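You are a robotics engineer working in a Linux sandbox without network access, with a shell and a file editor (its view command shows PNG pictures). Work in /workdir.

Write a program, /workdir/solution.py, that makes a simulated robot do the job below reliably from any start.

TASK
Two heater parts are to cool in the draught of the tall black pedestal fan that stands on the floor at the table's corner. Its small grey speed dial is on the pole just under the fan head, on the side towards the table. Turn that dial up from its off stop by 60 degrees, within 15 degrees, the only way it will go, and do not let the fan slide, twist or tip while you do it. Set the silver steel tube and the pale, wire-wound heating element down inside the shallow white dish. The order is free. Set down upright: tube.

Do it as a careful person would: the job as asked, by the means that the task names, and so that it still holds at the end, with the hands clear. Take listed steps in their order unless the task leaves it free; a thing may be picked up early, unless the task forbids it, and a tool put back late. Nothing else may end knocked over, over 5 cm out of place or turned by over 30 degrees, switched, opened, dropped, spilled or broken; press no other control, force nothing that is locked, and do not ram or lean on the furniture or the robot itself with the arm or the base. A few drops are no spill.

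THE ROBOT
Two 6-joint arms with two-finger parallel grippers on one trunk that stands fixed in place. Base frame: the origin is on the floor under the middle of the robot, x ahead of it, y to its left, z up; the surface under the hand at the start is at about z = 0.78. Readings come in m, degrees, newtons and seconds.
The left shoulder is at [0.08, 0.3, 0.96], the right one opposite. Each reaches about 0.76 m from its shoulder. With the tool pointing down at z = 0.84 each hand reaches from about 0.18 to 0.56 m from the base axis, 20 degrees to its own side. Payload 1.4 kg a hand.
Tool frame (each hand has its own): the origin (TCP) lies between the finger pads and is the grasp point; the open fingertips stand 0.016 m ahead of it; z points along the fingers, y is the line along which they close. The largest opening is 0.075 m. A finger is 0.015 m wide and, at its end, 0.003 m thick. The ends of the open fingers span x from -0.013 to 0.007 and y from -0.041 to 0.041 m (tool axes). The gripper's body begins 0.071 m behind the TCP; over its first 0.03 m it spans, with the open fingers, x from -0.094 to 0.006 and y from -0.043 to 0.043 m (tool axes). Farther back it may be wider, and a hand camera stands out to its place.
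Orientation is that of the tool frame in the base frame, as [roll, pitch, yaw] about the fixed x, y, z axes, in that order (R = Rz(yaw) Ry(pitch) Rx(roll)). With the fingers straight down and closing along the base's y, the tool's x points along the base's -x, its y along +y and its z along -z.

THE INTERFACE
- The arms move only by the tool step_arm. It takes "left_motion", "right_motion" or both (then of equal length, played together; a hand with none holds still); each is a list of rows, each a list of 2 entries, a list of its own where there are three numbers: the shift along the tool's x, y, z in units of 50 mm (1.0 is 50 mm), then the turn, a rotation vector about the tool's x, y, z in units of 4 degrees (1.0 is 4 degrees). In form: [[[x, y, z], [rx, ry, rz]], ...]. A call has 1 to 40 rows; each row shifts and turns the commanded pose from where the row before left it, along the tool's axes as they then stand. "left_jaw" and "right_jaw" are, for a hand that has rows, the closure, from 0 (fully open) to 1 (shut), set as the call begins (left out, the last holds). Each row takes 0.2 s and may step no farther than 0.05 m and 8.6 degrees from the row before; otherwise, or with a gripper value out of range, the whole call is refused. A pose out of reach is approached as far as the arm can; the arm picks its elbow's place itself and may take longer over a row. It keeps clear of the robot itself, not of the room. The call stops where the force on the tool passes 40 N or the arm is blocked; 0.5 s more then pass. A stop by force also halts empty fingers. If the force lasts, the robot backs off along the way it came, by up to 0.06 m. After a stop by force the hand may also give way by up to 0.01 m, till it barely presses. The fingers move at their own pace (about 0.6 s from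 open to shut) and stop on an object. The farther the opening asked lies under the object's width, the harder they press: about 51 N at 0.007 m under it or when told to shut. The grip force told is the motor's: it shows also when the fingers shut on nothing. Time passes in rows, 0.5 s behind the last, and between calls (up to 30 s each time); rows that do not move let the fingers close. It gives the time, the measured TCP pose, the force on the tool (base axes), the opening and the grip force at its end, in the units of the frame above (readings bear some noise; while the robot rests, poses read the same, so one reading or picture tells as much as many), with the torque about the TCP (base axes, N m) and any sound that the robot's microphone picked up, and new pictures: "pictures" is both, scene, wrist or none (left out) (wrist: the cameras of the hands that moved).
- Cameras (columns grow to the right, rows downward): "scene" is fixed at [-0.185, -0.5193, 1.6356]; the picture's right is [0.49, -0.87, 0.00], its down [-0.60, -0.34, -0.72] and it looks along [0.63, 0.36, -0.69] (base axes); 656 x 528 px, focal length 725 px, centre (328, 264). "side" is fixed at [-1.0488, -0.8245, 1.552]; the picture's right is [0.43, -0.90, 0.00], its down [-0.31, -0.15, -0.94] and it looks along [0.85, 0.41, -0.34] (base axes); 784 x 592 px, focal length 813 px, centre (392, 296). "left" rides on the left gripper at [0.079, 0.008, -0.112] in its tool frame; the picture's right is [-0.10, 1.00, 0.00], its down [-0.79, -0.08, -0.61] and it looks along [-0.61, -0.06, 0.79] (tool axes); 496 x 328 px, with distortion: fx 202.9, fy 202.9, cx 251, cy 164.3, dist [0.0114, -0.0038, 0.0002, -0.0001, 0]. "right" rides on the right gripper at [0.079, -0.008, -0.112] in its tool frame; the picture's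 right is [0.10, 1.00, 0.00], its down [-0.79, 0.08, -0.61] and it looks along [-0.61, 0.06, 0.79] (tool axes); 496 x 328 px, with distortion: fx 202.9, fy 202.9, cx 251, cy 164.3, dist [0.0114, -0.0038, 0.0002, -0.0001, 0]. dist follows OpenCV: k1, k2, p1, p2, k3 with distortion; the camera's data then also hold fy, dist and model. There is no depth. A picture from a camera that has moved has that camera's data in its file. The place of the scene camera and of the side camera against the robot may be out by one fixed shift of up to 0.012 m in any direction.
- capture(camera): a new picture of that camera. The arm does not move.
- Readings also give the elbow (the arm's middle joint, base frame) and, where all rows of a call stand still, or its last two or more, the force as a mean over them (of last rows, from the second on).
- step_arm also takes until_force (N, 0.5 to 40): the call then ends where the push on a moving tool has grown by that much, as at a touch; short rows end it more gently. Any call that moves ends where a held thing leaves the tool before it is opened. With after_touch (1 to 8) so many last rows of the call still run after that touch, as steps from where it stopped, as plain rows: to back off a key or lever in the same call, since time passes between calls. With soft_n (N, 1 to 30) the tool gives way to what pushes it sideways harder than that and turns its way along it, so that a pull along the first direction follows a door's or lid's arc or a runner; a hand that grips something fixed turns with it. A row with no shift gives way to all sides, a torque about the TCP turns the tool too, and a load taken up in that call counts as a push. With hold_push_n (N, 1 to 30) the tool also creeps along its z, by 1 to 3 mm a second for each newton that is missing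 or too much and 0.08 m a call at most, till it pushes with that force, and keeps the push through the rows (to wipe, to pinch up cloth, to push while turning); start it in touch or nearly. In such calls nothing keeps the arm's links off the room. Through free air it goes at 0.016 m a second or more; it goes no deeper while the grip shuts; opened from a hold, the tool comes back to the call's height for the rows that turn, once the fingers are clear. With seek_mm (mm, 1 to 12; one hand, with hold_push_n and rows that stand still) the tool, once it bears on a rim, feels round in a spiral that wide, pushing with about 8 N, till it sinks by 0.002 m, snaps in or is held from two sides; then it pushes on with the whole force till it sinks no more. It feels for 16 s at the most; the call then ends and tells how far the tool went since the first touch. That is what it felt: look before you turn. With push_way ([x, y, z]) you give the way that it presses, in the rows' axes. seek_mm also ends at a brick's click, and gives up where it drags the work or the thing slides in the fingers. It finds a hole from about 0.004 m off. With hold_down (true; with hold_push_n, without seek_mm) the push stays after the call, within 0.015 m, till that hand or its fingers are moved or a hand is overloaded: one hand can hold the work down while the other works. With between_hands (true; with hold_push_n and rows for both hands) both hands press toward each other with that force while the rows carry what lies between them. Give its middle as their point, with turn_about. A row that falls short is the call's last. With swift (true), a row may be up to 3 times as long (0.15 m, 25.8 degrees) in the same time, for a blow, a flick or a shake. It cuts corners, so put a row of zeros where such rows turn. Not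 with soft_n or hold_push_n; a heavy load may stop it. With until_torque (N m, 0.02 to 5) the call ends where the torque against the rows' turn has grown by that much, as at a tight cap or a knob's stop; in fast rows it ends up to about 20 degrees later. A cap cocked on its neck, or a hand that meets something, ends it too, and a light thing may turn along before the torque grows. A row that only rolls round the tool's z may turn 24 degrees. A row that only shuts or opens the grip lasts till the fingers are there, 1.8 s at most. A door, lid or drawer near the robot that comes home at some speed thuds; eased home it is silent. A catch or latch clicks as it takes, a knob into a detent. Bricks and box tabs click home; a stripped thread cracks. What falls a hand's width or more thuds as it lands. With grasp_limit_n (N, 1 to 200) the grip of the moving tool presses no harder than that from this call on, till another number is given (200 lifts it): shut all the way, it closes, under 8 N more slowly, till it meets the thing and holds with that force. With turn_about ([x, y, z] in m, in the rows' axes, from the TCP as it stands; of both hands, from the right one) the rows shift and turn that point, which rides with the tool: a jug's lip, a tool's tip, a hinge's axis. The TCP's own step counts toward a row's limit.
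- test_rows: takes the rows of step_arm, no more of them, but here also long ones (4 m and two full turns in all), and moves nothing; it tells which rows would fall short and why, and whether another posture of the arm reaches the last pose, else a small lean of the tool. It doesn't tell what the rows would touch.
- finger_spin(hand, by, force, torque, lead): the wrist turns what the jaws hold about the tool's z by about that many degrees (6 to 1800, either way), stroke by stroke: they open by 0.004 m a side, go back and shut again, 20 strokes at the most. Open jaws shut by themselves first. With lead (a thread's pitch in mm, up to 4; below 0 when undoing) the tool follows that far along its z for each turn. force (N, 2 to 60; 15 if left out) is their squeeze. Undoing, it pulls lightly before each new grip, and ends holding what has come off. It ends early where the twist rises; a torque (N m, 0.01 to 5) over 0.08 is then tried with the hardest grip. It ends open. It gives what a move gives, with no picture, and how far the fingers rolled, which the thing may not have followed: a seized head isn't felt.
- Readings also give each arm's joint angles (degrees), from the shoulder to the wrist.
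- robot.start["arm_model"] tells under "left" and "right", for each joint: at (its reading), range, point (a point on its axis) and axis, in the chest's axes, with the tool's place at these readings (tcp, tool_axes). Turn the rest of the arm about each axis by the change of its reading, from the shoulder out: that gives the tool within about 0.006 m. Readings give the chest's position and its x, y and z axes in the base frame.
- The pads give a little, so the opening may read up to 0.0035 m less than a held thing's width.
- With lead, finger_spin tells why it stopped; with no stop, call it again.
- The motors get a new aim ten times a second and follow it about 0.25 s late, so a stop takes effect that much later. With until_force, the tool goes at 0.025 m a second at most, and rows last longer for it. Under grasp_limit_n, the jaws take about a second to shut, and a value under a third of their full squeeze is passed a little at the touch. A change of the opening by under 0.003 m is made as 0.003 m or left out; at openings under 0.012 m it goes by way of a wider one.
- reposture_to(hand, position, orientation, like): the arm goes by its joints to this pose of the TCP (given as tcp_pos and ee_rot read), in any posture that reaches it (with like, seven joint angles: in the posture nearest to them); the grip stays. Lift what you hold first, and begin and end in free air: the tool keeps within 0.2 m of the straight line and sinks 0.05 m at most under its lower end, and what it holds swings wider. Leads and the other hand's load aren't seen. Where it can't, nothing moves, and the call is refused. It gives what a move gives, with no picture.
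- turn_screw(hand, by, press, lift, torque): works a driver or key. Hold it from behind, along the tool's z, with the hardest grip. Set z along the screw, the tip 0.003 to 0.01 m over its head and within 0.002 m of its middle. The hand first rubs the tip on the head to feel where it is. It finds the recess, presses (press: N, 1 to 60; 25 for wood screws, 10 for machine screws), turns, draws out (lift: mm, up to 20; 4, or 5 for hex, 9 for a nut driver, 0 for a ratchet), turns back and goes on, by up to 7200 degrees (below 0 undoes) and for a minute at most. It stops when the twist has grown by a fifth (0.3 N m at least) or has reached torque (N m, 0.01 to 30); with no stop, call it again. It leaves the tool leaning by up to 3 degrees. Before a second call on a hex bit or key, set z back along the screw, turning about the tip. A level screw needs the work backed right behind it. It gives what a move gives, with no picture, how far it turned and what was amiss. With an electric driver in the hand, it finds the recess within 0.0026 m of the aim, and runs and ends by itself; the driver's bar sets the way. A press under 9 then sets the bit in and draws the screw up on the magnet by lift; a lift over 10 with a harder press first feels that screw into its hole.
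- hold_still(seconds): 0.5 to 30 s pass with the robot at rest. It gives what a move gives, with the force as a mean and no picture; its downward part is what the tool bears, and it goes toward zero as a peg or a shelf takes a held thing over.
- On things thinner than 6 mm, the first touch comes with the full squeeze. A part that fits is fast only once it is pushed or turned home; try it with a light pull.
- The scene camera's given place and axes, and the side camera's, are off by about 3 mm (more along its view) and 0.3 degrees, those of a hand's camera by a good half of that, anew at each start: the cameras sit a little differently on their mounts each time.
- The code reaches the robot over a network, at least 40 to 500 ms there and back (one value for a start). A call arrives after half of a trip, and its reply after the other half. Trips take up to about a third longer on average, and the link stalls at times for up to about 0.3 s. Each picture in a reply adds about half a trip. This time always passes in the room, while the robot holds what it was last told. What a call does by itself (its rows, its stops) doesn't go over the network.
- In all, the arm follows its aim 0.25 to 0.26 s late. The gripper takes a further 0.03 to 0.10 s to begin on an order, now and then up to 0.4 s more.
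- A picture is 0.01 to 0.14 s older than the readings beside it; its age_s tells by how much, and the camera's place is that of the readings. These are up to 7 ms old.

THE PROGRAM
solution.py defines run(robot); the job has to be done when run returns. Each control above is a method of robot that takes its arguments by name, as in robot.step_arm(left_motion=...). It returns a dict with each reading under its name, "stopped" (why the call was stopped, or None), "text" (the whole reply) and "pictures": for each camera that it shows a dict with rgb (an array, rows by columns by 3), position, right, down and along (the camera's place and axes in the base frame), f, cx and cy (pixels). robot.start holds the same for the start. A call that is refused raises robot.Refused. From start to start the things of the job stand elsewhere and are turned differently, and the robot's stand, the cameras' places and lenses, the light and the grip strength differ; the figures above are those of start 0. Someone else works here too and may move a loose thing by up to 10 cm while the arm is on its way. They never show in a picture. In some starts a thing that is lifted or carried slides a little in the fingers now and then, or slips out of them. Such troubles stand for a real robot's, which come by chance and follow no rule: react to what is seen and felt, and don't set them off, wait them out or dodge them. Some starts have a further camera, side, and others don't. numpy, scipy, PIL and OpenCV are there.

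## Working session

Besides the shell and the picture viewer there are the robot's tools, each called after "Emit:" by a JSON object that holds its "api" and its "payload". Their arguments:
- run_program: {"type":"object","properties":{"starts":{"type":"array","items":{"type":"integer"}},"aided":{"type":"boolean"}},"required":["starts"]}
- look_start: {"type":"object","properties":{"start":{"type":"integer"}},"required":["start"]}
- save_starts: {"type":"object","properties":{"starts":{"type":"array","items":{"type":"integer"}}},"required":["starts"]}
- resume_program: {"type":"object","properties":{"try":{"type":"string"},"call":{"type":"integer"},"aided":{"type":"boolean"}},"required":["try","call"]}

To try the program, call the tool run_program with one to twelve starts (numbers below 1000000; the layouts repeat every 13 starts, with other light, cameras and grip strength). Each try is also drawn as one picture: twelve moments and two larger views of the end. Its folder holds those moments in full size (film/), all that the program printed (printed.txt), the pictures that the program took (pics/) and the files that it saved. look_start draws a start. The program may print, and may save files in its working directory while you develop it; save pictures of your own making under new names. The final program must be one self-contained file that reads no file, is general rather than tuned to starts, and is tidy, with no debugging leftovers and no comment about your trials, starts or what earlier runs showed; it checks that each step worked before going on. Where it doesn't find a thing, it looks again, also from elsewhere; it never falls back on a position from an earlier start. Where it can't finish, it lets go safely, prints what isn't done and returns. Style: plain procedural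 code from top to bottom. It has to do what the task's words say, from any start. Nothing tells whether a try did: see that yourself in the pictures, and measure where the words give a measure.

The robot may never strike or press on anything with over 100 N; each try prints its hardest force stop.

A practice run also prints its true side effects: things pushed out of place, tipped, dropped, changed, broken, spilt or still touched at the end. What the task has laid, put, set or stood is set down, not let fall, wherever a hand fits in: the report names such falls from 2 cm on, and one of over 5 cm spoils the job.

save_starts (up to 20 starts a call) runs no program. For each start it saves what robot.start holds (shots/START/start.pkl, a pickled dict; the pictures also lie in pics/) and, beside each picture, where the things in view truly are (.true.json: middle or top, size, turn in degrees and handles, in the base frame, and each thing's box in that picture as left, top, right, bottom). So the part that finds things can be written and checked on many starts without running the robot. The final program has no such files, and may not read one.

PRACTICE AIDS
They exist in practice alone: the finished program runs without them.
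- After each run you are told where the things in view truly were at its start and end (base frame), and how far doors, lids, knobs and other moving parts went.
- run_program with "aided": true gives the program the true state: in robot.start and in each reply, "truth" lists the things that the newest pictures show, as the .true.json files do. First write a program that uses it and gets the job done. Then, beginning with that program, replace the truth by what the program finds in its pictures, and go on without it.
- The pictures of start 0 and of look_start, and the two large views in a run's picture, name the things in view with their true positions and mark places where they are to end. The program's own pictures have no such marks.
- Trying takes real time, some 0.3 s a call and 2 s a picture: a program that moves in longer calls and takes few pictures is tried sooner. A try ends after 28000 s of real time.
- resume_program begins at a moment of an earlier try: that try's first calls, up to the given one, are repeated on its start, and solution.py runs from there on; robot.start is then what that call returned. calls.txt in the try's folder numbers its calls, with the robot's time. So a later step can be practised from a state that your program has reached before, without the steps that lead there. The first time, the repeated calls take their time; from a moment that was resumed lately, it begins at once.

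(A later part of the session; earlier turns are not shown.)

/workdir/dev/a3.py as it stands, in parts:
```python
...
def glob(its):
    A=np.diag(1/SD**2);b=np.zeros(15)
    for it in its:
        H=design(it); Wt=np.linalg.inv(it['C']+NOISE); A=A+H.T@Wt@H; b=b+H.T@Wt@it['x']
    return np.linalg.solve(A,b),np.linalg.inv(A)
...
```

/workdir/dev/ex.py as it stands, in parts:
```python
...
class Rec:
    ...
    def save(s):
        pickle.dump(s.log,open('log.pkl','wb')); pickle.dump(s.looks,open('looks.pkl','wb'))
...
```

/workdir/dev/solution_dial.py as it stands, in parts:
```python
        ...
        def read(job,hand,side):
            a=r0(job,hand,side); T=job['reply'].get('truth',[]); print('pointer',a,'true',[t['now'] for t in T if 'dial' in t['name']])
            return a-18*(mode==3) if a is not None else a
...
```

View /workdir/v/s96.png

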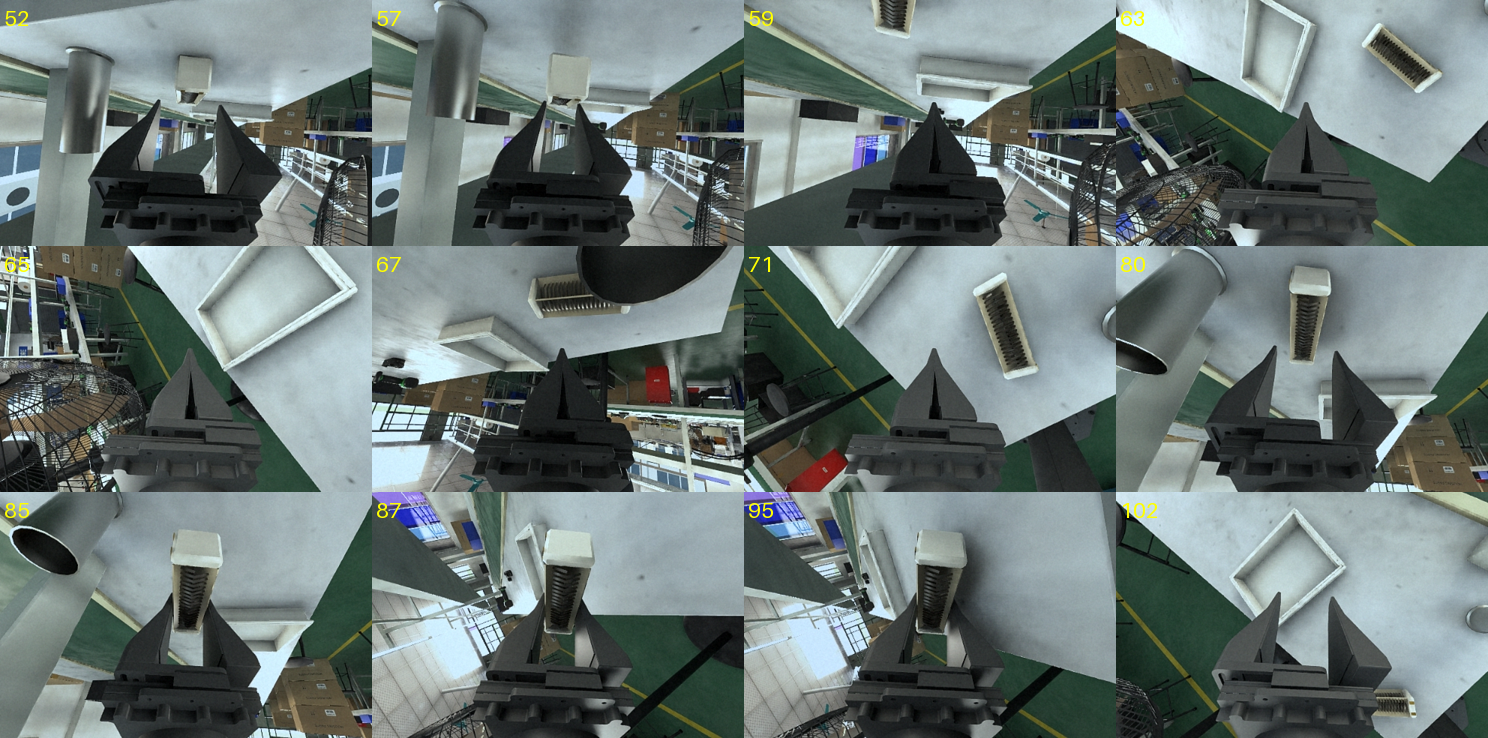

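View /workdir/v/s103.png

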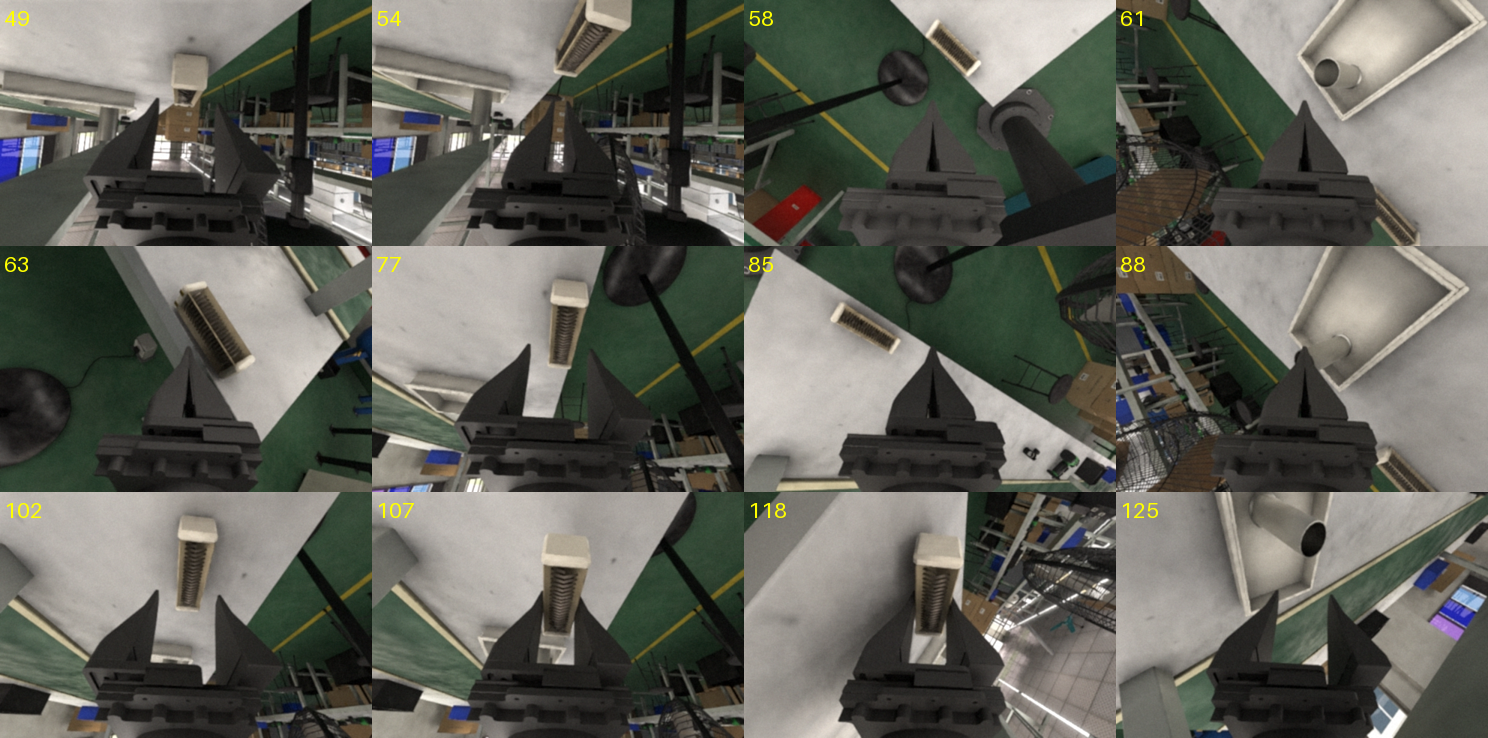

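```bash
cd /workdir; cat > dev/sheet.py <<'E'
import sys
from PIL import Image, ImageDraw
out=sys.argv[1]; items=[]
for a in sys.argv[2:]:
    run,ids=a.split(':'); items+=[(run,int(k)) for k in ids.split(',')]
W,H=310,205; n=5
im=Image.new('RGB',(W*n,H*((len(items)+n-1)//n)))
for i,(run,k) in enumerate(items):
    p=Image.open(f'/workdir/runs/{run}/pics/{k:03d}_right.png').convert('RGB').resize((W,H)); ImageDraw.Draw(p).text((4,4),run[9:]+'/'+str(k),fill=(255,255,0),font_size=20)
    im.paste(p,((i%n)*W,(i//n)*H))
im.save('/workdir/v/'+out)
E
python dev/sheet.py s93_102.png 046_start93:11,13,22,28,32,34,38,40,46,57 046_start102:11,14,20,31,36,48,59,63,75,90
```

```text
(no output)
```

View /workdir/v/s93_102.png

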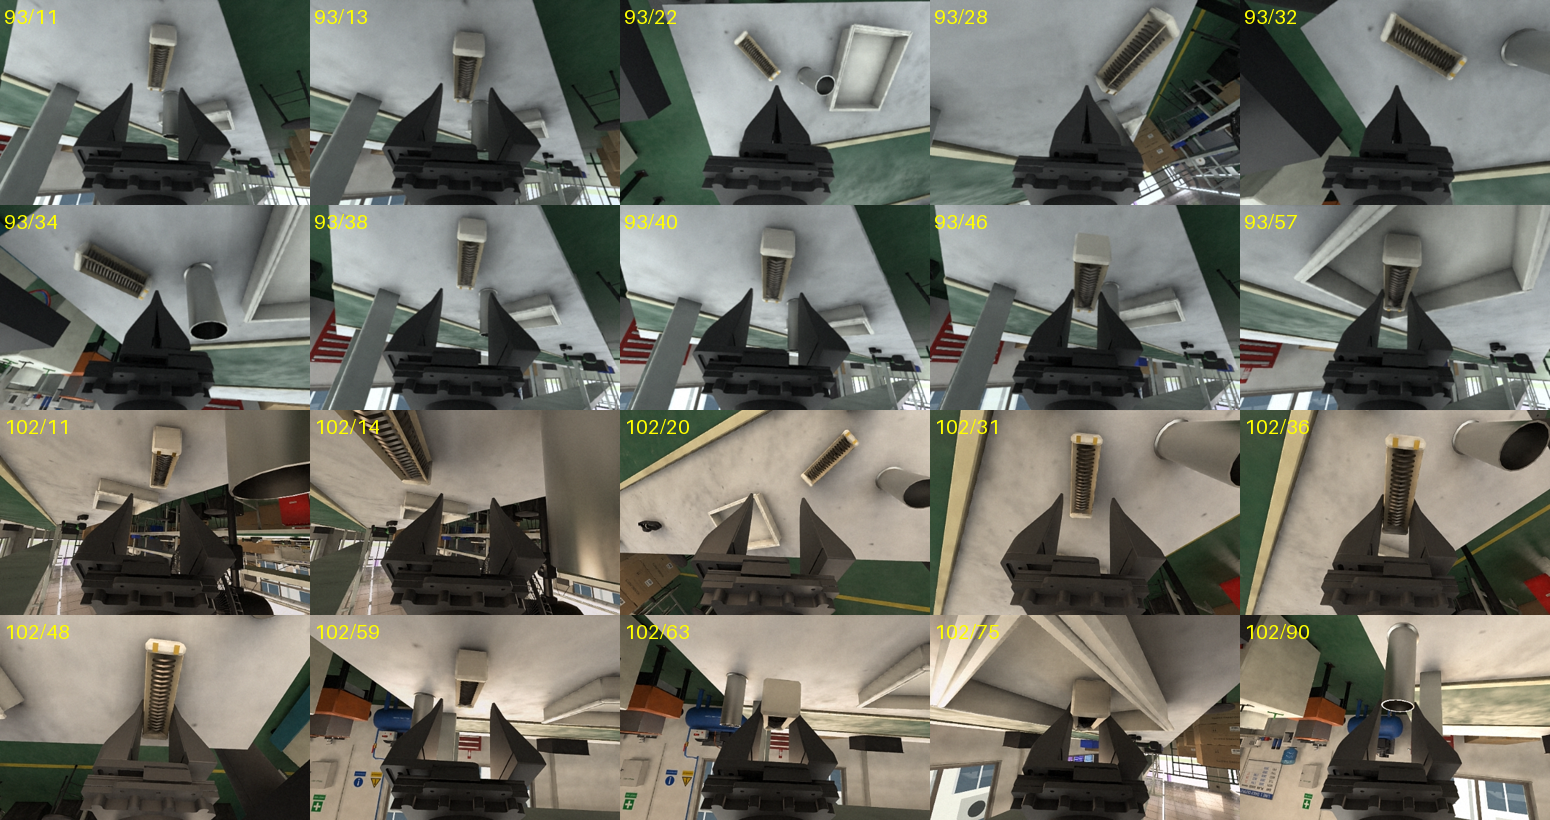

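```bash
cd /workdir; cat > dev/shut.py <<'E'
import glob,sys,numpy as np
from PIL import Image
for batch in sys.argv[1:]:
    out=[]
    for d in sorted(glob.glob(f'/workdir/runs/{batch}_start*'),key=lambda s:int(s.split('start')[1])):
        hits=[];prev=False
        for f in sorted(glob.glob(d+'/pics/*_right.png')):
            im=np.array(Image.open(f).convert('L')).astype(float); h,w=im.shape
            body=np.median(im[int(h*.8):int(h*.9),int(w*.42):int(w*.58)])
            p=im[int(h*.50):int(h*.66),int(w*.475):int(w*.535)]
            shut=np.percentile(p,90)<body*1.6+14
            if shut and not prev: hits.append(int(f.split('/')[-1][:3]))
            prev=shut
        n=len(open(d+'/calls.txt').read().split('\n'))
        if hits: out.append((d.split('start')[1],hits,n))
    print(batch,out)
E
python dev/shut.py 017 021 022 028 035 039 046; sed -n 8,20p runs/046_start93/calls.txt; grep -l dropped runs/0{17,21,29}_start*/debug.txt
```

```text
017 [('21', [36, 125], 108), ('22', [0, 11, 66], 87), ('24', [0, 21, 34, 114], 119), ('26', [38], 113), ('27', [39, 98], 122), ('28', [73, 114], 91), ('29', [21, 70], 89), ('30', [0], 93), ('31', [21, 71, 99], 112), ('32', [0, 11, 111], 92)]
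021 [('34', [71], 84), ('35', [0, 68], 90), ('36', [77], 84), ('37', [0], 84), ('38', [23], 92), ('39', [18], 84), ('40', [32, 72, 94], 104), ('41', [35, 59, 104], 117), ('42', [23, 73], 91), ('43', [0, 78], 88), ('44', [8, 25, 102], 113)]
022 [('45', [0, 13], 103), ('46', [24, 101, 173, 262, 279], 264), ('48', [0, 69, 108, 114], 93), ('49', [21, 96, 118], 103), ('50', [0], 86), ('52', [34], 88), ('53', [10, 26, 84, 131], 113), ('56', [0], 90)]
028 [('57', [8, 21, 41], 109), ('58', [0, 43], 89), ('60', [77, 103], 108), ('61', [0], 86), ('62', [74], 88), ('63', [0, 104], 88), ('64', [23, 74, 79, 114], 155), ('65', [74, 95], 84), ('66', [54, 78, 91, 127, 157], 162), ('67', [102], 88), ('68', [77, 106], 88)]
035 [('69', [0, 77], 101), ('70', [24, 85], 113), ('71', [0, 11], 104), ('73', [54, 71, 166], 145), ('74', [0, 14, 77, 117], 103), ('75', [115], 105), ('76', [0, 36], 136), ('77', [52], 113), ('78', [73, 85], 109), ('79', [19], 83), ('80', [118], 102)]
039 [('81', [20, 120], 109), ('82', [0], 101), ('83', [8, 26, 46], 133), ('84', [0, 20, 64], 135), ('86', [120], 105), ('87', [0, 11, 78], 102), ('88', [51, 98], 125), ('89', [0, 80, 119], 102), ('90', [73], 100), ('91', [7, 80], 110), ('92', [24], 129)]
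046 [('93', [22], 122), ('94', [20, 77, 121], 102), ('95', [0], 109), ('96', [8, 45, 59, 100, 107, 165], 194), ('97', [0, 15], 104), ('100', [0], 114), ('101', [118], 105), ('102', [0, 38], 136), ('103', [58, 85], 181), ('104', [7], 109)]
8 77.3 s step_arm
9 78.5 s step_arm
10 81.7 s step_arm
11 85.3 s step_arm
12 89.2 s step_arm
13 91.3 s step_arm
14 95.3 s step_arm
15 96.5 s step_arm
16 110.5 s step_arm
17 111.7 s step_arm
18 119.1 s step_arm
19 120.3 s step_arm
20 122.5 s step_arm
runs/017_start21/debug.txt
runs/017_start26/debug.txt
runs/021_start38/debug.txt
runs/021_start41/debug.txt
```

```bash
cd /workdir; cat > solution.py <<'E'
def run(robot):
    print({k: robot.start[k] for k in ("t", "right_tcp_pos", "right_ee_rot", "right_width", "right_finger_force", "stopped")})
E
```

```text
(no output)
```

Emit:
{"api": "resume_program", "payload": {"try": "046_start93", "call": 13}}

```text
start 93: the program ran to its end; ended at 92 s after 0 calls; force stops 0; side effects: element back was dropped, not set down; returned heating element was let fall 6 cm into its place; picture: runs/047_start93/film.png
truly, at the start (base frame, m): second line fan speed dial middle [0.573, 0.11, 0.955], turned to 0.0 degrees (shut 0.0, open 180.0); returned heating element middle [0.354, -0.353, 0.795], turned 135.0 degrees; counting dish top [0.599, -0.406, 0.784], turned -97.0 degrees; sample heater tube middle [0.459, -0.402, 0.827], turned -125.0 degrees; counting dish middle [0.599, -0.406, 0.797], turned -97.0 degrees
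truly, at the end (base frame, m): second line fan speed dial middle [0.573, 0.11, 0.955], turned to 0.0 degrees (shut 0.0, open 180.0); returned heating element middle [0.352, -0.353, 0.795], turned 128.0 degrees; counting dish top [0.599, -0.406, 0.784], turned -97.0 degrees; sample heater tube middle [0.459, -0.402, 0.827], turned -125.0 degrees; counting dish middle [0.599, -0.406, 0.797], turned -97.0 degrees
truly, parts that move: second line fan speed dial turns from 0 (shut) to 180 (open) degrees: 0 at the start, 0 to 0 on the way, 0 at the end
{'t': 91.3, 'right_tcp_pos': [0.3514, -0.3515, 0.9302], 'right_ee_rot': [179.6, 25.3, 135.1], 'right_width': 0.0, 'right_finger_force': 38.6, 'stopped': None}
```

Emit:
{"api": "resume_program", "payload": {"try": "046_start93", "call": 14}}

```text
start 93: the program ran to its end; ended at 96 s after 0 calls; force stops 0; side effects: element back was dropped, not set down; returned heating element was let fall 6 cm into its place; picture: runs/048_start93/film.png
truly, at the start (base frame, m): second line fan speed dial middle [0.573, 0.11, 0.955], turned to 0.0 degrees (shut 0.0, open 180.0); returned heating element middle [0.354, -0.353, 0.795], turned 135.0 degrees; counting dish top [0.599, -0.406, 0.784], turned -97.0 degrees; sample heater tube middle [0.459, -0.402, 0.827], turned -125.0 degrees; counting dish middle [0.599, -0.406, 0.797], turned -97.0 degrees
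truly, at the end (base frame, m): second line fan speed dial middle [0.573, 0.11, 0.955], turned to 0.0 degrees (shut 0.0, open 180.0); returned heating element middle [0.352, -0.353, 0.795], turned 128.0 degrees; counting dish top [0.599, -0.406, 0.784], turned -97.0 degrees; sample heater tube middle [0.459, -0.402, 0.827], turned -125.0 degrees; counting dish middle [0.599, -0.406, 0.797], turned -97.0 degrees
truly, parts that move: second line fan speed dial turns from 0 (shut) to 180 (open) degrees: 0 at the start, 0 to 0 on the way, 0 at the end
{'t': 95.3, 'right_tcp_pos': [0.3597, -0.3926, 0.9433], 'right_ee_rot': [169.0, -14.1, 84.8], 'right_width': 0.0, 'right_finger_force': 38.6, 'stopped': None}
```

```bash
cd /workdir; cp final_046.py solution.py
```

```text
(no output)
```

```bash
cd /workdir; cat > solution.py <<'E'
def run(robot):
    print({k: robot.start[k] for k in ("t", "right_tcp_pos", "right_ee_rot", "right_width", "right_finger_force", "stopped")})
E
```

```text
(no output)
```

Emit:
{"api": "resume_program", "payload": {"try": "046_start93", "call": 11}}

```text
start 93: the program ran to its end; ended at 86 s after 0 calls; force stops 0; side effects: element back is still touched; picture: runs/049_start93/film.png
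truly, at the start (base frame, m): second line fan speed dial middle [0.573, 0.11, 0.955], turned to 0.0 degrees (shut 0.0, open 180.0); returned heating element middle [0.354, -0.353, 0.795], turned 135.0 degrees; counting dish top [0.599, -0.406, 0.784], turned -97.0 degrees; sample heater tube middle [0.459, -0.402, 0.827], turned -125.0 degrees; counting dish middle [0.599, -0.406, 0.797], turned -97.0 degrees
truly, at the end (base frame, m): second line fan speed dial middle [0.573, 0.11, 0.955], turned to 0.0 degrees (shut 0.0, open 180.0); returned heating element middle [0.355, -0.353, 0.796], turned 135.0 degrees; counting dish top [0.599, -0.406, 0.784], turned -97.0 degrees; sample heater tube middle [0.459, -0.402, 0.827], turned -125.0 degrees; counting dish middle [0.599, -0.406, 0.797], turned -97.0 degrees
truly, parts that move: second line fan speed dial turns from 0 (shut) to 180 (open) degrees: 0 at the start, 0 to 0 on the way, 0 at the end
{'t': 85.3, 'right_tcp_pos': [0.3505, -0.3523, 0.8034], 'right_ee_rot': [179.0, 25.8, 135.5], 'right_width': 0.0305, 'right_finger_force': 21.3, 'stopped': None}
```

Emit:
{"api": "resume_program", "payload": {"try": "046_start93", "call": 12}}

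```text
start 93: the program ran to its end; ended at 89 s after 0 calls; force stops 0; side effects: element back is still touched; picture: runs/050_start93/film.png
truly, at the start (base frame, m): second line fan speed dial middle [0.573, 0.11, 0.955], turned to 0.0 degrees (shut 0.0, open 180.0); returned heating element middle [0.354, -0.353, 0.795], turned 135.0 degrees; counting dish top [0.599, -0.406, 0.784], turned -97.0 degrees; sample heater tube middle [0.459, -0.402, 0.827], turned -125.0 degrees; counting dish middle [0.599, -0.406, 0.797], turned -97.0 degrees
truly, at the end (base frame, m): second line fan speed dial middle [0.573, 0.11, 0.955], turned to 0.0 degrees (shut 0.0, open 180.0); returned heating element middle [0.355, -0.353, 0.864], turned 135.0 degrees; counting dish top [0.599, -0.406, 0.784], turned -97.0 degrees; sample heater tube middle [0.459, -0.402, 0.827], turned -125.0 degrees; counting dish middle [0.599, -0.406, 0.797], turned -97.0 degrees
truly, parts that move: second line fan speed dial turns from 0 (shut) to 180 (open) degrees: 0 at the start, 0 to 0 on the way, 0 at the end
{'t': 88.3, 'right_tcp_pos': [0.3513, -0.3508, 0.8725], 'right_ee_rot': [179.4, 25.4, 135.4], 'right_width': 0.0305, 'right_finger_force': 21.4, 'stopped': None}
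```

```bash
cd /workdir; cp final_046.py solution.py; grep -h -B3 -A1 "^dropped" runs/0{17,21}_start*/debug.txt | grep -v "^tally\|^find" | cut -c1-140
```

```text
shut t 108.8 None F [-0.3, 0.2, -0.1] w 0.0304 21.4  off [-1.2  0.6 -0.5] 0.6
lost t 112.8 stopped in row 10 (right hand): the held thing left the tool; the commanded pose is now the measured one F [0.3, -0.3, -0.2] w 
lifted t 112.8 stopped in row 10 (right hand): the held thing left the tool; the commanded pose is now the measured one F [0.3, -0.3, -0.2] 
dropped t 112.8 stopped in row 10 (right hand): the held thing left the tool; the commanded pose is now the measured one F [0.3, -0.3, -0.2]
--
put 0 t 127.2 None F [0.4, 0.8, -2.9] w 0.0304 24.5  off [-185.4  130.2   64.3] 82.7
ferry [ 0.06  -0.03   0.012] 0.17 0.019
lost t 132.0 stopped in row 9 (right hand): the held thing left the tool; the commanded pose is now the measured one F [1.0, 0.7, 0.1] w 0.0
dropped t 132.8 None F [0.6, 0.2, 0.5] w 0.0 18.4 
--
shut t 78.7 None F [-2.0, -0.2, 1.6] w 0.0372 21.9  off [2.8 1.1 3.5] 0.7
lost t 82.0 stopped in row 8 (right hand): the held thing left the tool; the commanded pose is now the measured one F [-3.3, 0.5, 0.0] w 0.0
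lifted t 82.0 stopped in row 8 (right hand): the held thing left the tool; the commanded pose is now the measured one F [-3.3, 0.5, 0.0] w 0
dropped t 82.0 stopped in row 8 (right hand): the held thing left the tool; the commanded pose is now the measured one F [-3.3, 0.5, 0.0] w 
--
shut t 117.9 None F [-1.6, -0.4, 2.8] w 0.0306 22.1  off [-1.2  0.4  0.2] 0.1
lost t 120.3 stopped in row 8 (right hand): the held thing left the tool; the commanded pose is now the measured one F [-0.1, -0.4, -0.3] w 
lifted t 120.3 stopped in row 8 (right hand): the held thing left the tool; the commanded pose is now the measured one F [-0.1, -0.4, -0.3] 
dropped t 120.3 stopped in row 8 (right hand): the held thing left the tool; the commanded pose is now the measured one F [-0.1, -0.4, -0.3]
```

```bash
cd /workdir; cmp solution.py final_046.py && echo "solution = final_046"
```

```text
solution = final_046
```

Emit:
{"api": "run_program", "payload": {"starts": [105,106,107,108,109,110,111,112,113,114,115,116]}}

```text
start 105: the program ran to its end; ended at 359 s after 123 calls; force stops 0; side effects: none; picture: runs/051_start105/film.png
truly, at the start (base frame, m): second line fan speed dial middle [0.573, 0.01, 0.955], turned to 0.0 degrees (shut 0.0, open 180.0); returned heating element middle [0.319, -0.424, 0.795], turned 7.0 degrees; counting dish top [0.752, -0.483, 0.784], turned 166.0 degrees; sample heater tube middle [0.421, -0.545, 0.827], turned -158.0 degrees; counting dish middle [0.752, -0.483, 0.797], turned 166.0 degrees
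truly, at the end (base frame, m): second line fan speed dial middle [0.573, 0.01, 0.955], turned to 60.0 degrees (shut 0.0, open 180.0); returned heating element middle [0.734, -0.502, 0.799], turned -21.0 degrees; counting dish top [0.752, -0.483, 0.784], turned 166.0 degrees; sample heater tube middle [0.753, -0.452, 0.831], turned -81.0 degrees; counting dish middle [0.752, -0.483, 0.797], turned 166.0 degrees
truly, parts that move: second line fan speed dial turns from 0 (shut) to 180 (open) degrees: 0 at the start, 0 to 60.2 on the way, 60 at the end; second line fan rotor turns from 0 (shut) to 360 (open) degrees: -0 at the start, -0 to 185062 on the way, 185062 at the end; second line fan head turns from -12 (shut) to 16 (open) degrees: 0.1 at the start, 0.1 to 0.8 on the way, 0.8 at the end
Done: both parts are in the dish and the dial is turned up.

start 106: the program ran to its end; ended at 315 s after 111 calls; force stops 0; side effects: none; picture: runs/051_start106/film.png
truly, at the start (base frame, m): second line fan speed dial middle [0.573, 0.11, 0.955], turned to 0.0 degrees (shut 0.0, open 180.0); returned heating element middle [0.354, -0.353, 0.795], turned 135.0 degrees; counting dish top [0.599, -0.406, 0.784], turned -97.0 degrees; sample heater tube middle [0.459, -0.402, 0.827], turned -125.0 degrees; counting dish middle [0.599, -0.406, 0.797], turned -97.0 degrees
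truly, at the end (base frame, m): second line fan speed dial middle [0.573, 0.11, 0.955], turned to 60.0 degrees (shut 0.0, open 180.0); returned heating element middle [0.605, -0.382, 0.799], turned 136.0 degrees; counting dish top [0.599, -0.406, 0.784], turned -97.0 degrees; sample heater tube middle [0.576, -0.445, 0.831], turned -142.0 degrees; counting dish middle [0.599, -0.406, 0.797], turned -97.0 degrees; second line fan rotor middle [0.651, -0.024, 1.167], turned to 220867.0 degrees (shut 0.0, open 360.0)
truly, parts that move: second line fan speed dial turns from 0 (shut) to 180 (open) degrees: 0 at the start, 0 to 60 on the way, 60 at the end; second line fan rotor turns from 0 (shut) to 360 (open) degrees: -0 at the start, -0 to 220867 on the way, 220867 at the end; second line fan head turns from -12 (shut) to 16 (open) degrees: 0.1 at the start, 0.1 to 0.8 on the way, 0.8 at the end
Done: both parts are in the dish and the dial is turned up.

start 107: the program ran to its end; ended at 277 s after 102 calls; force stops 0; side effects: none; picture: runs/051_start107/film.png
truly, at the start (base frame, m): second line fan speed dial middle [0.623, 0.16, 0.955], turned to 0.0 degrees (shut 0.0, open 180.0); returned heating element middle [0.313, -0.29, 0.795], turned -155.0 degrees; counting dish top [0.57, -0.314, 0.784], turned 52.0 degrees; sample heater tube middle [0.41, -0.373, 0.827], turned -169.0 degrees; counting dish middle [0.57, -0.314, 0.797], turned 52.0 degrees
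truly, at the end (base frame, m): second line fan speed dial middle [0.623, 0.16, 0.955], turned to 60.0 degrees (shut 0.0, open 180.0); returned heating element middle [0.551, -0.34, 0.799], turned 142.0 degrees; counting dish top [0.57, -0.314, 0.784], turned 52.0 degrees; sample heater tube middle [0.586, -0.275, 0.831], turned -89.0 degrees; counting dish middle [0.57, -0.314, 0.797], turned 52.0 degrees
truly, parts that move: second line fan speed dial turns from 0 (shut) to 180 (open) degrees: 0 at the start, 0 to 60 on the way, 60 at the end; second line fan rotor turns from 0 (shut) to 360 (open) degrees: -0 at the start, -0 to 168768 on the way, 168768 at the end; second line fan head turns from -12 (shut) to 16 (open) degrees: 0.1 at the start, 0.1 to 0.8 on the way, 0.8 at the end
Done: both parts are in the dish and the dial is turned up.

start 108: the program ran to its end; ended at 290 s after 102 calls; force stops 0; side effects: none; picture: runs/051_start108/film.png
truly, at the start (base frame, m): second line fan speed dial middle [0.623, 0.06, 0.955], turned to 0.0 degrees (shut 0.0, open 180.0); returned heating element middle [0.613, -0.339, 0.795], turned -10.0 degrees; counting dish top [0.672, -0.492, 0.784], turned -92.0 degrees; sample heater tube middle [0.441, -0.475, 0.827], turned 76.0 degrees; counting dish middle [0.672, -0.492, 0.797], turned -92.0 degrees
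truly, at the end (base frame, m): second line fan speed dial middle [0.623, 0.06, 0.955], turned to 60.2 degrees (shut 0.0, open 180.0); returned heating element middle [0.677, -0.466, 0.799], turned -1.0 degrees; counting dish top [0.672, -0.492, 0.784], turned -92.0 degrees; sample heater tube middle [0.665, -0.537, 0.831], turned 125.0 degrees; counting dish middle [0.672, -0.492, 0.797], turned -92.0 degrees
truly, parts that move: second line fan speed dial turns from 0 (shut) to 180 (open) degrees: 0 at the start, 0 to 60.9 on the way, 60.2 at the end; second line fan rotor turns from 0 (shut) to 360 (open) degrees: -0 at the start, -0 to 182133 on the way, 182133 at the end; second line fan head turns from -12 (shut) to 16 (open) degrees: 0.1 at the start, 0.1 to 0.7 on the way, 0.7 at the end
Done: both parts are in the dish and the dial is turned up.

start 109: the program ran to its end; ended at 393 s after 131 calls; force stops 0; side effects: none; picture: runs/051_start109/film.png
truly, at the start (base frame, m): second line fan speed dial middle [0.773, 0.31, 0.955], turned to 0.0 degrees (shut 0.0, open 180.0); returned heating element middle [0.595, -0.252, 0.795], turned 42.0 degrees; counting dish top [0.755, -0.187, 0.784], turned -105.0 degrees; sample heater tube middle [0.451, -0.307, 0.827], turned -74.0 degrees; counting dish middle [0.755, -0.187, 0.797], turned -105.0 degrees
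truly, at the end (base frame, m): second line fan speed dial middle [0.773, 0.31, 0.955], turned to 60.2 degrees (shut 0.0, open 180.0); returned heating element middle [0.751, -0.223, 0.799], turned -10.0 degrees; counting dish top [0.755, -0.187, 0.784], turned -105.0 degrees; sample heater tube middle [0.746, -0.154, 0.831], turned -7.0 degrees; counting dish middle [0.755, -0.187, 0.797], turned -105.0 degrees
truly, parts that move: second line fan speed dial turns from 0 (shut) to 180 (open) degrees: 0 at the start, 0 to 60.6 on the way, 60.2 at the end; second line fan head turns from -12 (shut) to 16 (open) degrees: 0.1 at the start, 0.1 to 0.8 on the way, 0.8 at the end; second line fan rotor turns from 0 (shut) to 360 (open) degrees: -0 at the start, -0 to 172357 on the way, 172357 at the end
Done: both parts are in the dish and the dial is turned up.

start 110: the program ran to its end; ended at 285 s after 103 calls; force stops 0; side effects: none; picture: runs/051_start110/film.png
truly, at the start (base frame, m): second line fan speed dial middle [0.624, -0.469, 0.955], turned to 0.0 degrees (shut 0.0, open 180.0); returned heating element middle [0.189, -0.627, 0.795], turned 18.0 degrees; counting dish top [0.339, -0.817, 0.784], turned -134.0 degrees; sample heater tube middle [0.134, -0.554, 0.827], turned -130.0 degrees; counting dish middle [0.339, -0.817, 0.797], turned -134.0 degrees
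truly, at the end (base frame, m): second line fan speed dial middle [0.624, -0.469, 0.955], turned to 60.0 degrees (shut 0.0, open 180.0); returned heating element middle [0.357, -0.805, 0.799], turned -45.0 degrees; counting dish top [0.339, -0.817, 0.784], turned -134.0 degrees; sample heater tube middle [0.293, -0.837, 0.831], turned 158.0 degrees; counting dish middle [0.339, -0.817, 0.797], turned -134.0 degrees
truly, parts that move: second line fan speed dial turns from 0 (shut) to 180 (open) degrees: 0 at the start, 0 to 60 on the way, 60 at the end; second line fan rotor turns from 0 (shut) to 360 (open) degrees: -0 at the start, -0 to 182463 on the way, 182463 at the end; second line fan head turns from -12 (shut) to 16 (open) degrees: 0.1 at the start, 0.1 to 0.8 on the way, 0.8 at the end
Done: both parts are in the dish and the dial is turned up.

start 111: the program ran to its end; ended at 300 s after 98 calls; force stops 0; side effects: none; picture: runs/051_start111/film.png
truly, at the start (base frame, m): second line fan speed dial middle [0.723, 0.16, 0.955], turned to 0.0 degrees (shut 0.0, open 180.0); returned heating element middle [0.564, -0.289, 0.795], turned 65.0 degrees; counting dish top [0.752, -0.4, 0.784], turned 34.0 degrees; sample heater tube middle [0.477, -0.392, 0.827], turned -32.0 degrees; counting dish middle [0.752, -0.4, 0.797], turned 34.0 degrees
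truly, at the end (base frame, m): second line fan speed dial middle [0.723, 0.16, 0.955], turned to 60.2 degrees (shut 0.0, open 180.0); returned heating element middle [0.739, -0.411, 0.799], turned -12.0 degrees; counting dish top [0.752, -0.4, 0.784], turned 34.0 degrees; sample heater tube middle [0.776, -0.358, 0.831], turned 24.0 degrees; counting dish middle [0.752, -0.4, 0.797], turned 34.0 degrees
truly, parts that move: second line fan speed dial turns from 0 (shut) to 180 (open) degrees: 0 at the start, 0 to 61.1 on the way, 60.2 at the end; second line fan head turns from -12 (shut) to 16 (open) degrees: 0.1 at the start, 0.1 to 0.7 on the way, 0.7 at the end; second line fan rotor turns from 0 (shut) to 360 (open) degrees: -0 at the start, -0 to 139522 on the way, 139522 at the end
Done: both parts are in the dish and the dial is turned up.

start 112: the program ran to its end; ended at 289 s after 102 calls; force stops 0; side effects: none; picture: runs/051_start112/film.png
truly, at the start (base frame, m): second line fan speed dial middle [0.673, 0.16, 0.955], turned to 0.0 degrees (shut 0.0, open 180.0); returned heating element middle [0.357, -0.251, 0.795], turned -175.0 degrees; counting dish top [0.61, -0.414, 0.784], turned 179.0 degrees; sample heater tube middle [0.386, -0.435, 0.827], turned -140.0 degrees; counting dish middle [0.61, -0.414, 0.797], turned 179.0 degrees
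truly, at the end (base frame, m): second line fan speed dial middle [0.673, 0.16, 0.955], turned to 60.2 degrees (shut 0.0, open 180.0); returned heating element middle [0.604, -0.398, 0.799], turned 160.0 degrees; counting dish top [0.61, -0.414, 0.784], turned 179.0 degrees; sample heater tube middle [0.566, -0.444, 0.831], turned -101.0 degrees; counting dish middle [0.61, -0.414, 0.797], turned 179.0 degrees
truly, parts that move: second line fan speed dial turns from 0 (shut) to 180 (open) degrees: 0 at the start, 0 to 60.8 on the way, 60.2 at the end; second line fan head turns from -12 (shut) to 16 (open) degrees: 0.1 at the start, 0.1 to 0.7 on the way, 0.7 at the end; second line fan rotor turns from 0 (shut) to 360 (open) degrees: -0 at the start, -0 to 135603 on the way, 135603 at the end
Done: both parts are in the dish and the dial is turned up.

start 113: the program ran to its end; ended at 490 s after 183 calls; force stops 0; side effects: none; picture: runs/051_start113/film.png
truly, at the start (base frame, m): second line fan speed dial middle [0.623, 0.06, 0.955], turned to 0.0 degrees (shut 0.0, open 180.0); returned heating element middle [0.436, -0.337, 0.795], turned 13.0 degrees; counting dish top [0.619, -0.423, 0.784], turned -120.0 degrees; sample heater tube middle [0.472, -0.46, 0.827], turned 127.0 degrees; counting dish middle [0.619, -0.423, 0.797], turned -120.0 degrees
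truly, at the end (base frame, m): second line fan speed dial middle [0.623, 0.06, 0.955], turned to 60.0 degrees (shut 0.0, open 180.0); returned heating element middle [0.636, -0.4, 0.799], turned -30.0 degrees; counting dish top [0.619, -0.423, 0.784], turned -120.0 degrees; sample heater tube middle [0.585, -0.448, 0.831], turned 133.0 degrees; counting dish middle [0.619, -0.423, 0.797], turned -120.0 degrees
truly, parts that move: second line fan speed dial turns from 0 (shut) to 180 (open) degrees: 0 at the start, 0 to 120.5 on the way, 60 at the end; second line fan rotor turns from 0 (shut) to 360 (open) degrees: -0 at the start, -0 to 1.07301e+06 on the way, 1.07301e+06 at the end; second line fan head turns from -12 (shut) to 16 (open) degrees: 0.1 at the start, 0.1 to 2.9 on the way, 2.9 at the end
Done: both parts are in the dish and the dial is turned up.

start 114: the program ran to its end; ended at 337 s after 110 calls; force stops 0; side effects: none; picture: runs/051_start114/film.png
truly, at the start (base frame, m): second line fan speed dial middle [0.623, 0.16, 0.955], turned to 0.0 degrees (shut 0.0, open 180.0); returned heating element middle [0.348, -0.253, 0.795], turned 82.0 degrees; counting dish top [0.553, -0.425, 0.784], turned 8.0 degrees; sample heater tube middle [0.517, -0.268, 0.827], turned -56.0 degrees; counting dish middle [0.553, -0.425, 0.797], turned 8.0 degrees
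truly, at the end (base frame, m): second line fan speed dial middle [0.623, 0.16, 0.955], turned to 60.1 degrees (shut 0.0, open 180.0); returned heating element middle [0.576, -0.422, 0.799], turned 144.0 degrees; counting dish top [0.553, -0.425, 0.784], turned 8.0 degrees; sample heater tube middle [0.516, -0.456, 0.831], turned -174.0 degrees; counting dish middle [0.553, -0.425, 0.797], turned 8.0 degrees
truly, parts that move: second line fan speed dial turns from 0 (shut) to 180 (open) degrees: 0 at the start, 0 to 60.3 on the way, 60.1 at the end; second line fan rotor turns from 0 (shut) to 360 (open) degrees: -0 at the start, -0 to 155321 on the way, 155321 at the end; second line fan head turns from -12 (shut) to 16 (open) degrees: 0.1 at the start, 0.1 to 0.8 on the way, 0.8 at the end
Done: both parts are in the dish and the dial is turned up.

start 115: the program ran to its end; ended at 275 s after 102 calls; force stops 0; side effects: none; picture: runs/051_start115/film.png
truly, at the start (base frame, m): second line fan speed dial middle [0.623, 0.06, 0.955], turned to 0.0 degrees (shut 0.0, open 180.0); returned heating element middle [0.436, -0.466, 0.795], turned 31.0 degrees; counting dish top [0.655, -0.44, 0.784], turned 7.0 degrees; sample heater tube middle [0.315, -0.493, 0.827], turned 134.0 degrees; counting dish middle [0.655, -0.44, 0.797], turned 7.0 degrees
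truly, at the end (base frame, m): second line fan speed dial middle [0.623, 0.06, 0.955], turned to 59.9 degrees (shut 0.0, open 180.0); returned heating element middle [0.638, -0.448, 0.799], turned -41.0 degrees; counting dish top [0.655, -0.44, 0.784], turned 7.0 degrees; sample heater tube middle [0.704, -0.414, 0.831], turned 83.0 degrees; counting dish middle [0.655, -0.44, 0.797], turned 7.0 degrees
truly, parts that move: second line fan speed dial turns from 0 (shut) to 180 (open) degrees: 0 at the start, 0 to 59.9 on the way, 59.9 at the end; second line fan rotor turns from 0 (shut) to 360 (open) degrees: -0 at the start, -0 to 133087 on the way, 133087 at the end; second line fan head turns from -12 (shut) to 16 (open) degrees: 0.1 at the start, 0.1 to 0.7 on the way, 0.7 at the end
Done: both parts are in the dish and the dial is turned up.

start 116: the program ran to its end; ended at 534 s after 179 calls; force stops 0; side effects: none; picture: runs/051_start116/film.png
truly, at the start (base frame, m): second line fan speed dial middle [0.773, 0.31, 0.955], turned to 0.0 degrees (shut 0.0, open 180.0); returned heating element middle [0.562, -0.087, 0.795], turned -167.0 degrees; counting dish top [0.76, -0.25, 0.784], turned -99.0 degrees; sample heater tube middle [0.531, -0.153, 0.827], turned -27.0 degrees; counting dish middle [0.76, -0.25, 0.797], turned -99.0 degrees
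truly, at the end (base frame, m): second line fan speed dial middle [0.773, 0.31, 0.955], turned to 60.1 degrees (shut 0.0, open 180.0); returned heating element middle [0.759, -0.287, 0.799], turned 171.0 degrees; counting dish top [0.76, -0.25, 0.784], turned -99.0 degrees; sample heater tube middle [0.76, -0.203, 0.831], turned 9.0 degrees; counting dish middle [0.76, -0.25, 0.797], turned -99.0 degrees
truly, parts that move: second line fan speed dial turns from 0 (shut) to 180 (open) degrees: 0 at the start, 0 to 61.6 on the way, 60.1 at the end; second line fan head turns from -12 (shut) to 16 (open) degrees: 0.1 at the start, 0.1 to 0.6 on the way, 0.6 at the end; second line fan rotor turns from 0 (shut) to 360 (open) degrees: -0 at the start, -0 to 122156 on the way, 122156 at the end
Done: both parts are in the dish and the dial is turned up.
```

```bash
cd /workdir; ls runs/051_start113/pics | grep png | tr '\n' ' '; echo; awk '{printf "%s:%s ", $1, $2}' runs/051_start113/calls.txt; echo; ls runs/051_start116/pics | grep png | tr '\n' ' '
```

```text
000_left.png 000_right.png 000_scene.png 000_side.png 003_left.png 007_right.png 007_scene.png 011_right.png 014_right.png 020_right.png 020_scene.png 023_right.png 023_scene.png 034_right.png 034_scene.png 041_right.png 041_scene.png 045_right.png 047_right.png 052_right.png 052_scene.png 054_right.png 054_scene.png 064_right.png 064_scene.png 070_right.png 070_scene.png 075_right.png 078_right.png 080_right.png 082_right.png 117_right.png 120_right.png 122_right.png 124_right.png 158_right.png 161_right.png 163_right.png 165_right.png 167_right.png 170_right.png 204_right.png 207_right.png 212_right.png 212_scene.png 
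1:17.2 2:18.3 3:51.0 4:56.0 5:57.1 6:69.6 7:74.0 8:75.1 9:78.2 10:79.5 11:82.6 12:86.1 13:89.0 14:90.2 15:96.8 16:97.9 17:101.6 18:103.3 19:105.0 20:106.8 21:108.5 22:110.2 23:112.1 24:113.3 25:114.5 26:117.9 27:121.0 28:123.0 29:127.9 30:129.0 31:134.5 32:140.9 33:142.0 34:145.2 35:146.3 36:149.5 37:153.2 38:156.2 39:157.3 40:162.2 41:163.3 42:167.4 43:169.7 44:171.4 45:173.2 46:174.9 47:176.7 48:178.6 49:179.7 50:180.8 51:184.2 52:187.2 53:189.1 54:195.5 55:196.6 56:201.0 57:208.1 58:215.0 59:216.1 60:223.8 61:224.9 62:227.9 63:229.1 64:231.9 65:233.0 66:236.0 67:237.3 68:238.7 69:240.1 70:241.3 71:242.6 72:244.0 73:245.1 74:246.8 75:249.9 76:251.6 77:254.1 78:255.4 79:256.7 80:257.9 81:259.3 82:260.6 83:262.0 84:263.3 85:265.1 86:268.3 87:271.1 88:272.4 89:273.7 90:275.0 91:276.3 92:277.6 93:279.4 94:282.4 95:289.1 96:290.2 97:298.1 98:299.1 99:302.1 100:303.2 101:306.0 102:307.2 103:310.4 104:311.8 105:313.1 106:314.4 107:315.8 108:317.1 109:318.5 110:319.6 111:321.5 112:324.4 113:327.1 114:328.4 115:329.7 116:331.1 117:332.4 118:333.8 119:335.1 120:336.3 121:338.0 122:341.1 123:342.6 124:345.3 125:346.7 126:347.9 127:349.2 128:350.5 129:351.8 130:353.5 131:356.4 132:363.8 133:364.9 134:371.1 135:372.2 136:376.6 137:377.7 138:385.6 139:386.8 140:389.8 141:391.0 142:393.8 143:394.8 144:397.8 145:399.1 146:400.4 147:401.8 148:403.1 149:404.4 150:405.8 151:406.9 152:408.6 153:411.8 154:413.3 155:416.0 156:417.4 157:418.8 158:420.2 159:421.5 160:422.9 161:424.2 162:425.4 163:427.1 164:430.2 165:431.8 166:434.5 167:435.8 168:437.1 169:438.5 170:439.9 171:441.2 172:442.7 173:445.6 174:452.3 175:453.5 176:458.7 177:459.8 178:464.0 179:469.3 180:474.2 181:479.7 182:480.9 183:489.9 
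000_left.png 000_right.png 000_scene.png 000_side.png 003_left.png 008_right.png 008_scene.png 013_right.png 016_right.png 023_right.png 023_scene.png 026_right.png 026_scene.png 034_right.png 034_scene.png 039_right.png 039_scene.png 043_right.png 045_right.png 050_right.png 050_scene.png 052_right.png 052_scene.png 056_right.png 056_scene.png 059_right.png 059_scene.png 062_right.png 065_right.png 067_right.png 071_right.png 074_right.png 083_right.png 083_scene.png 085_right.png 085_scene.png 087_right.png 091_right.png 094_right.png 098_right.png 100_right.png 105_right.png 105_scene.png 107_right.png 107_scene.png 116_right.png 116_scene.png 121_right.png 121_scene.png 123_right.png 123_scene.png 125_right.png 128_right.png 132_right.png 136_right.png 138_right.png 142_right.png 142_scene.png 144_right.png 144_scene.png 153_right.png 153_scene.png 157_right.png 157_scene.png 160_left.png 162_left.png 164_left.png 166_left.png 200_left.png 205_right.png 205_scene.png 
```

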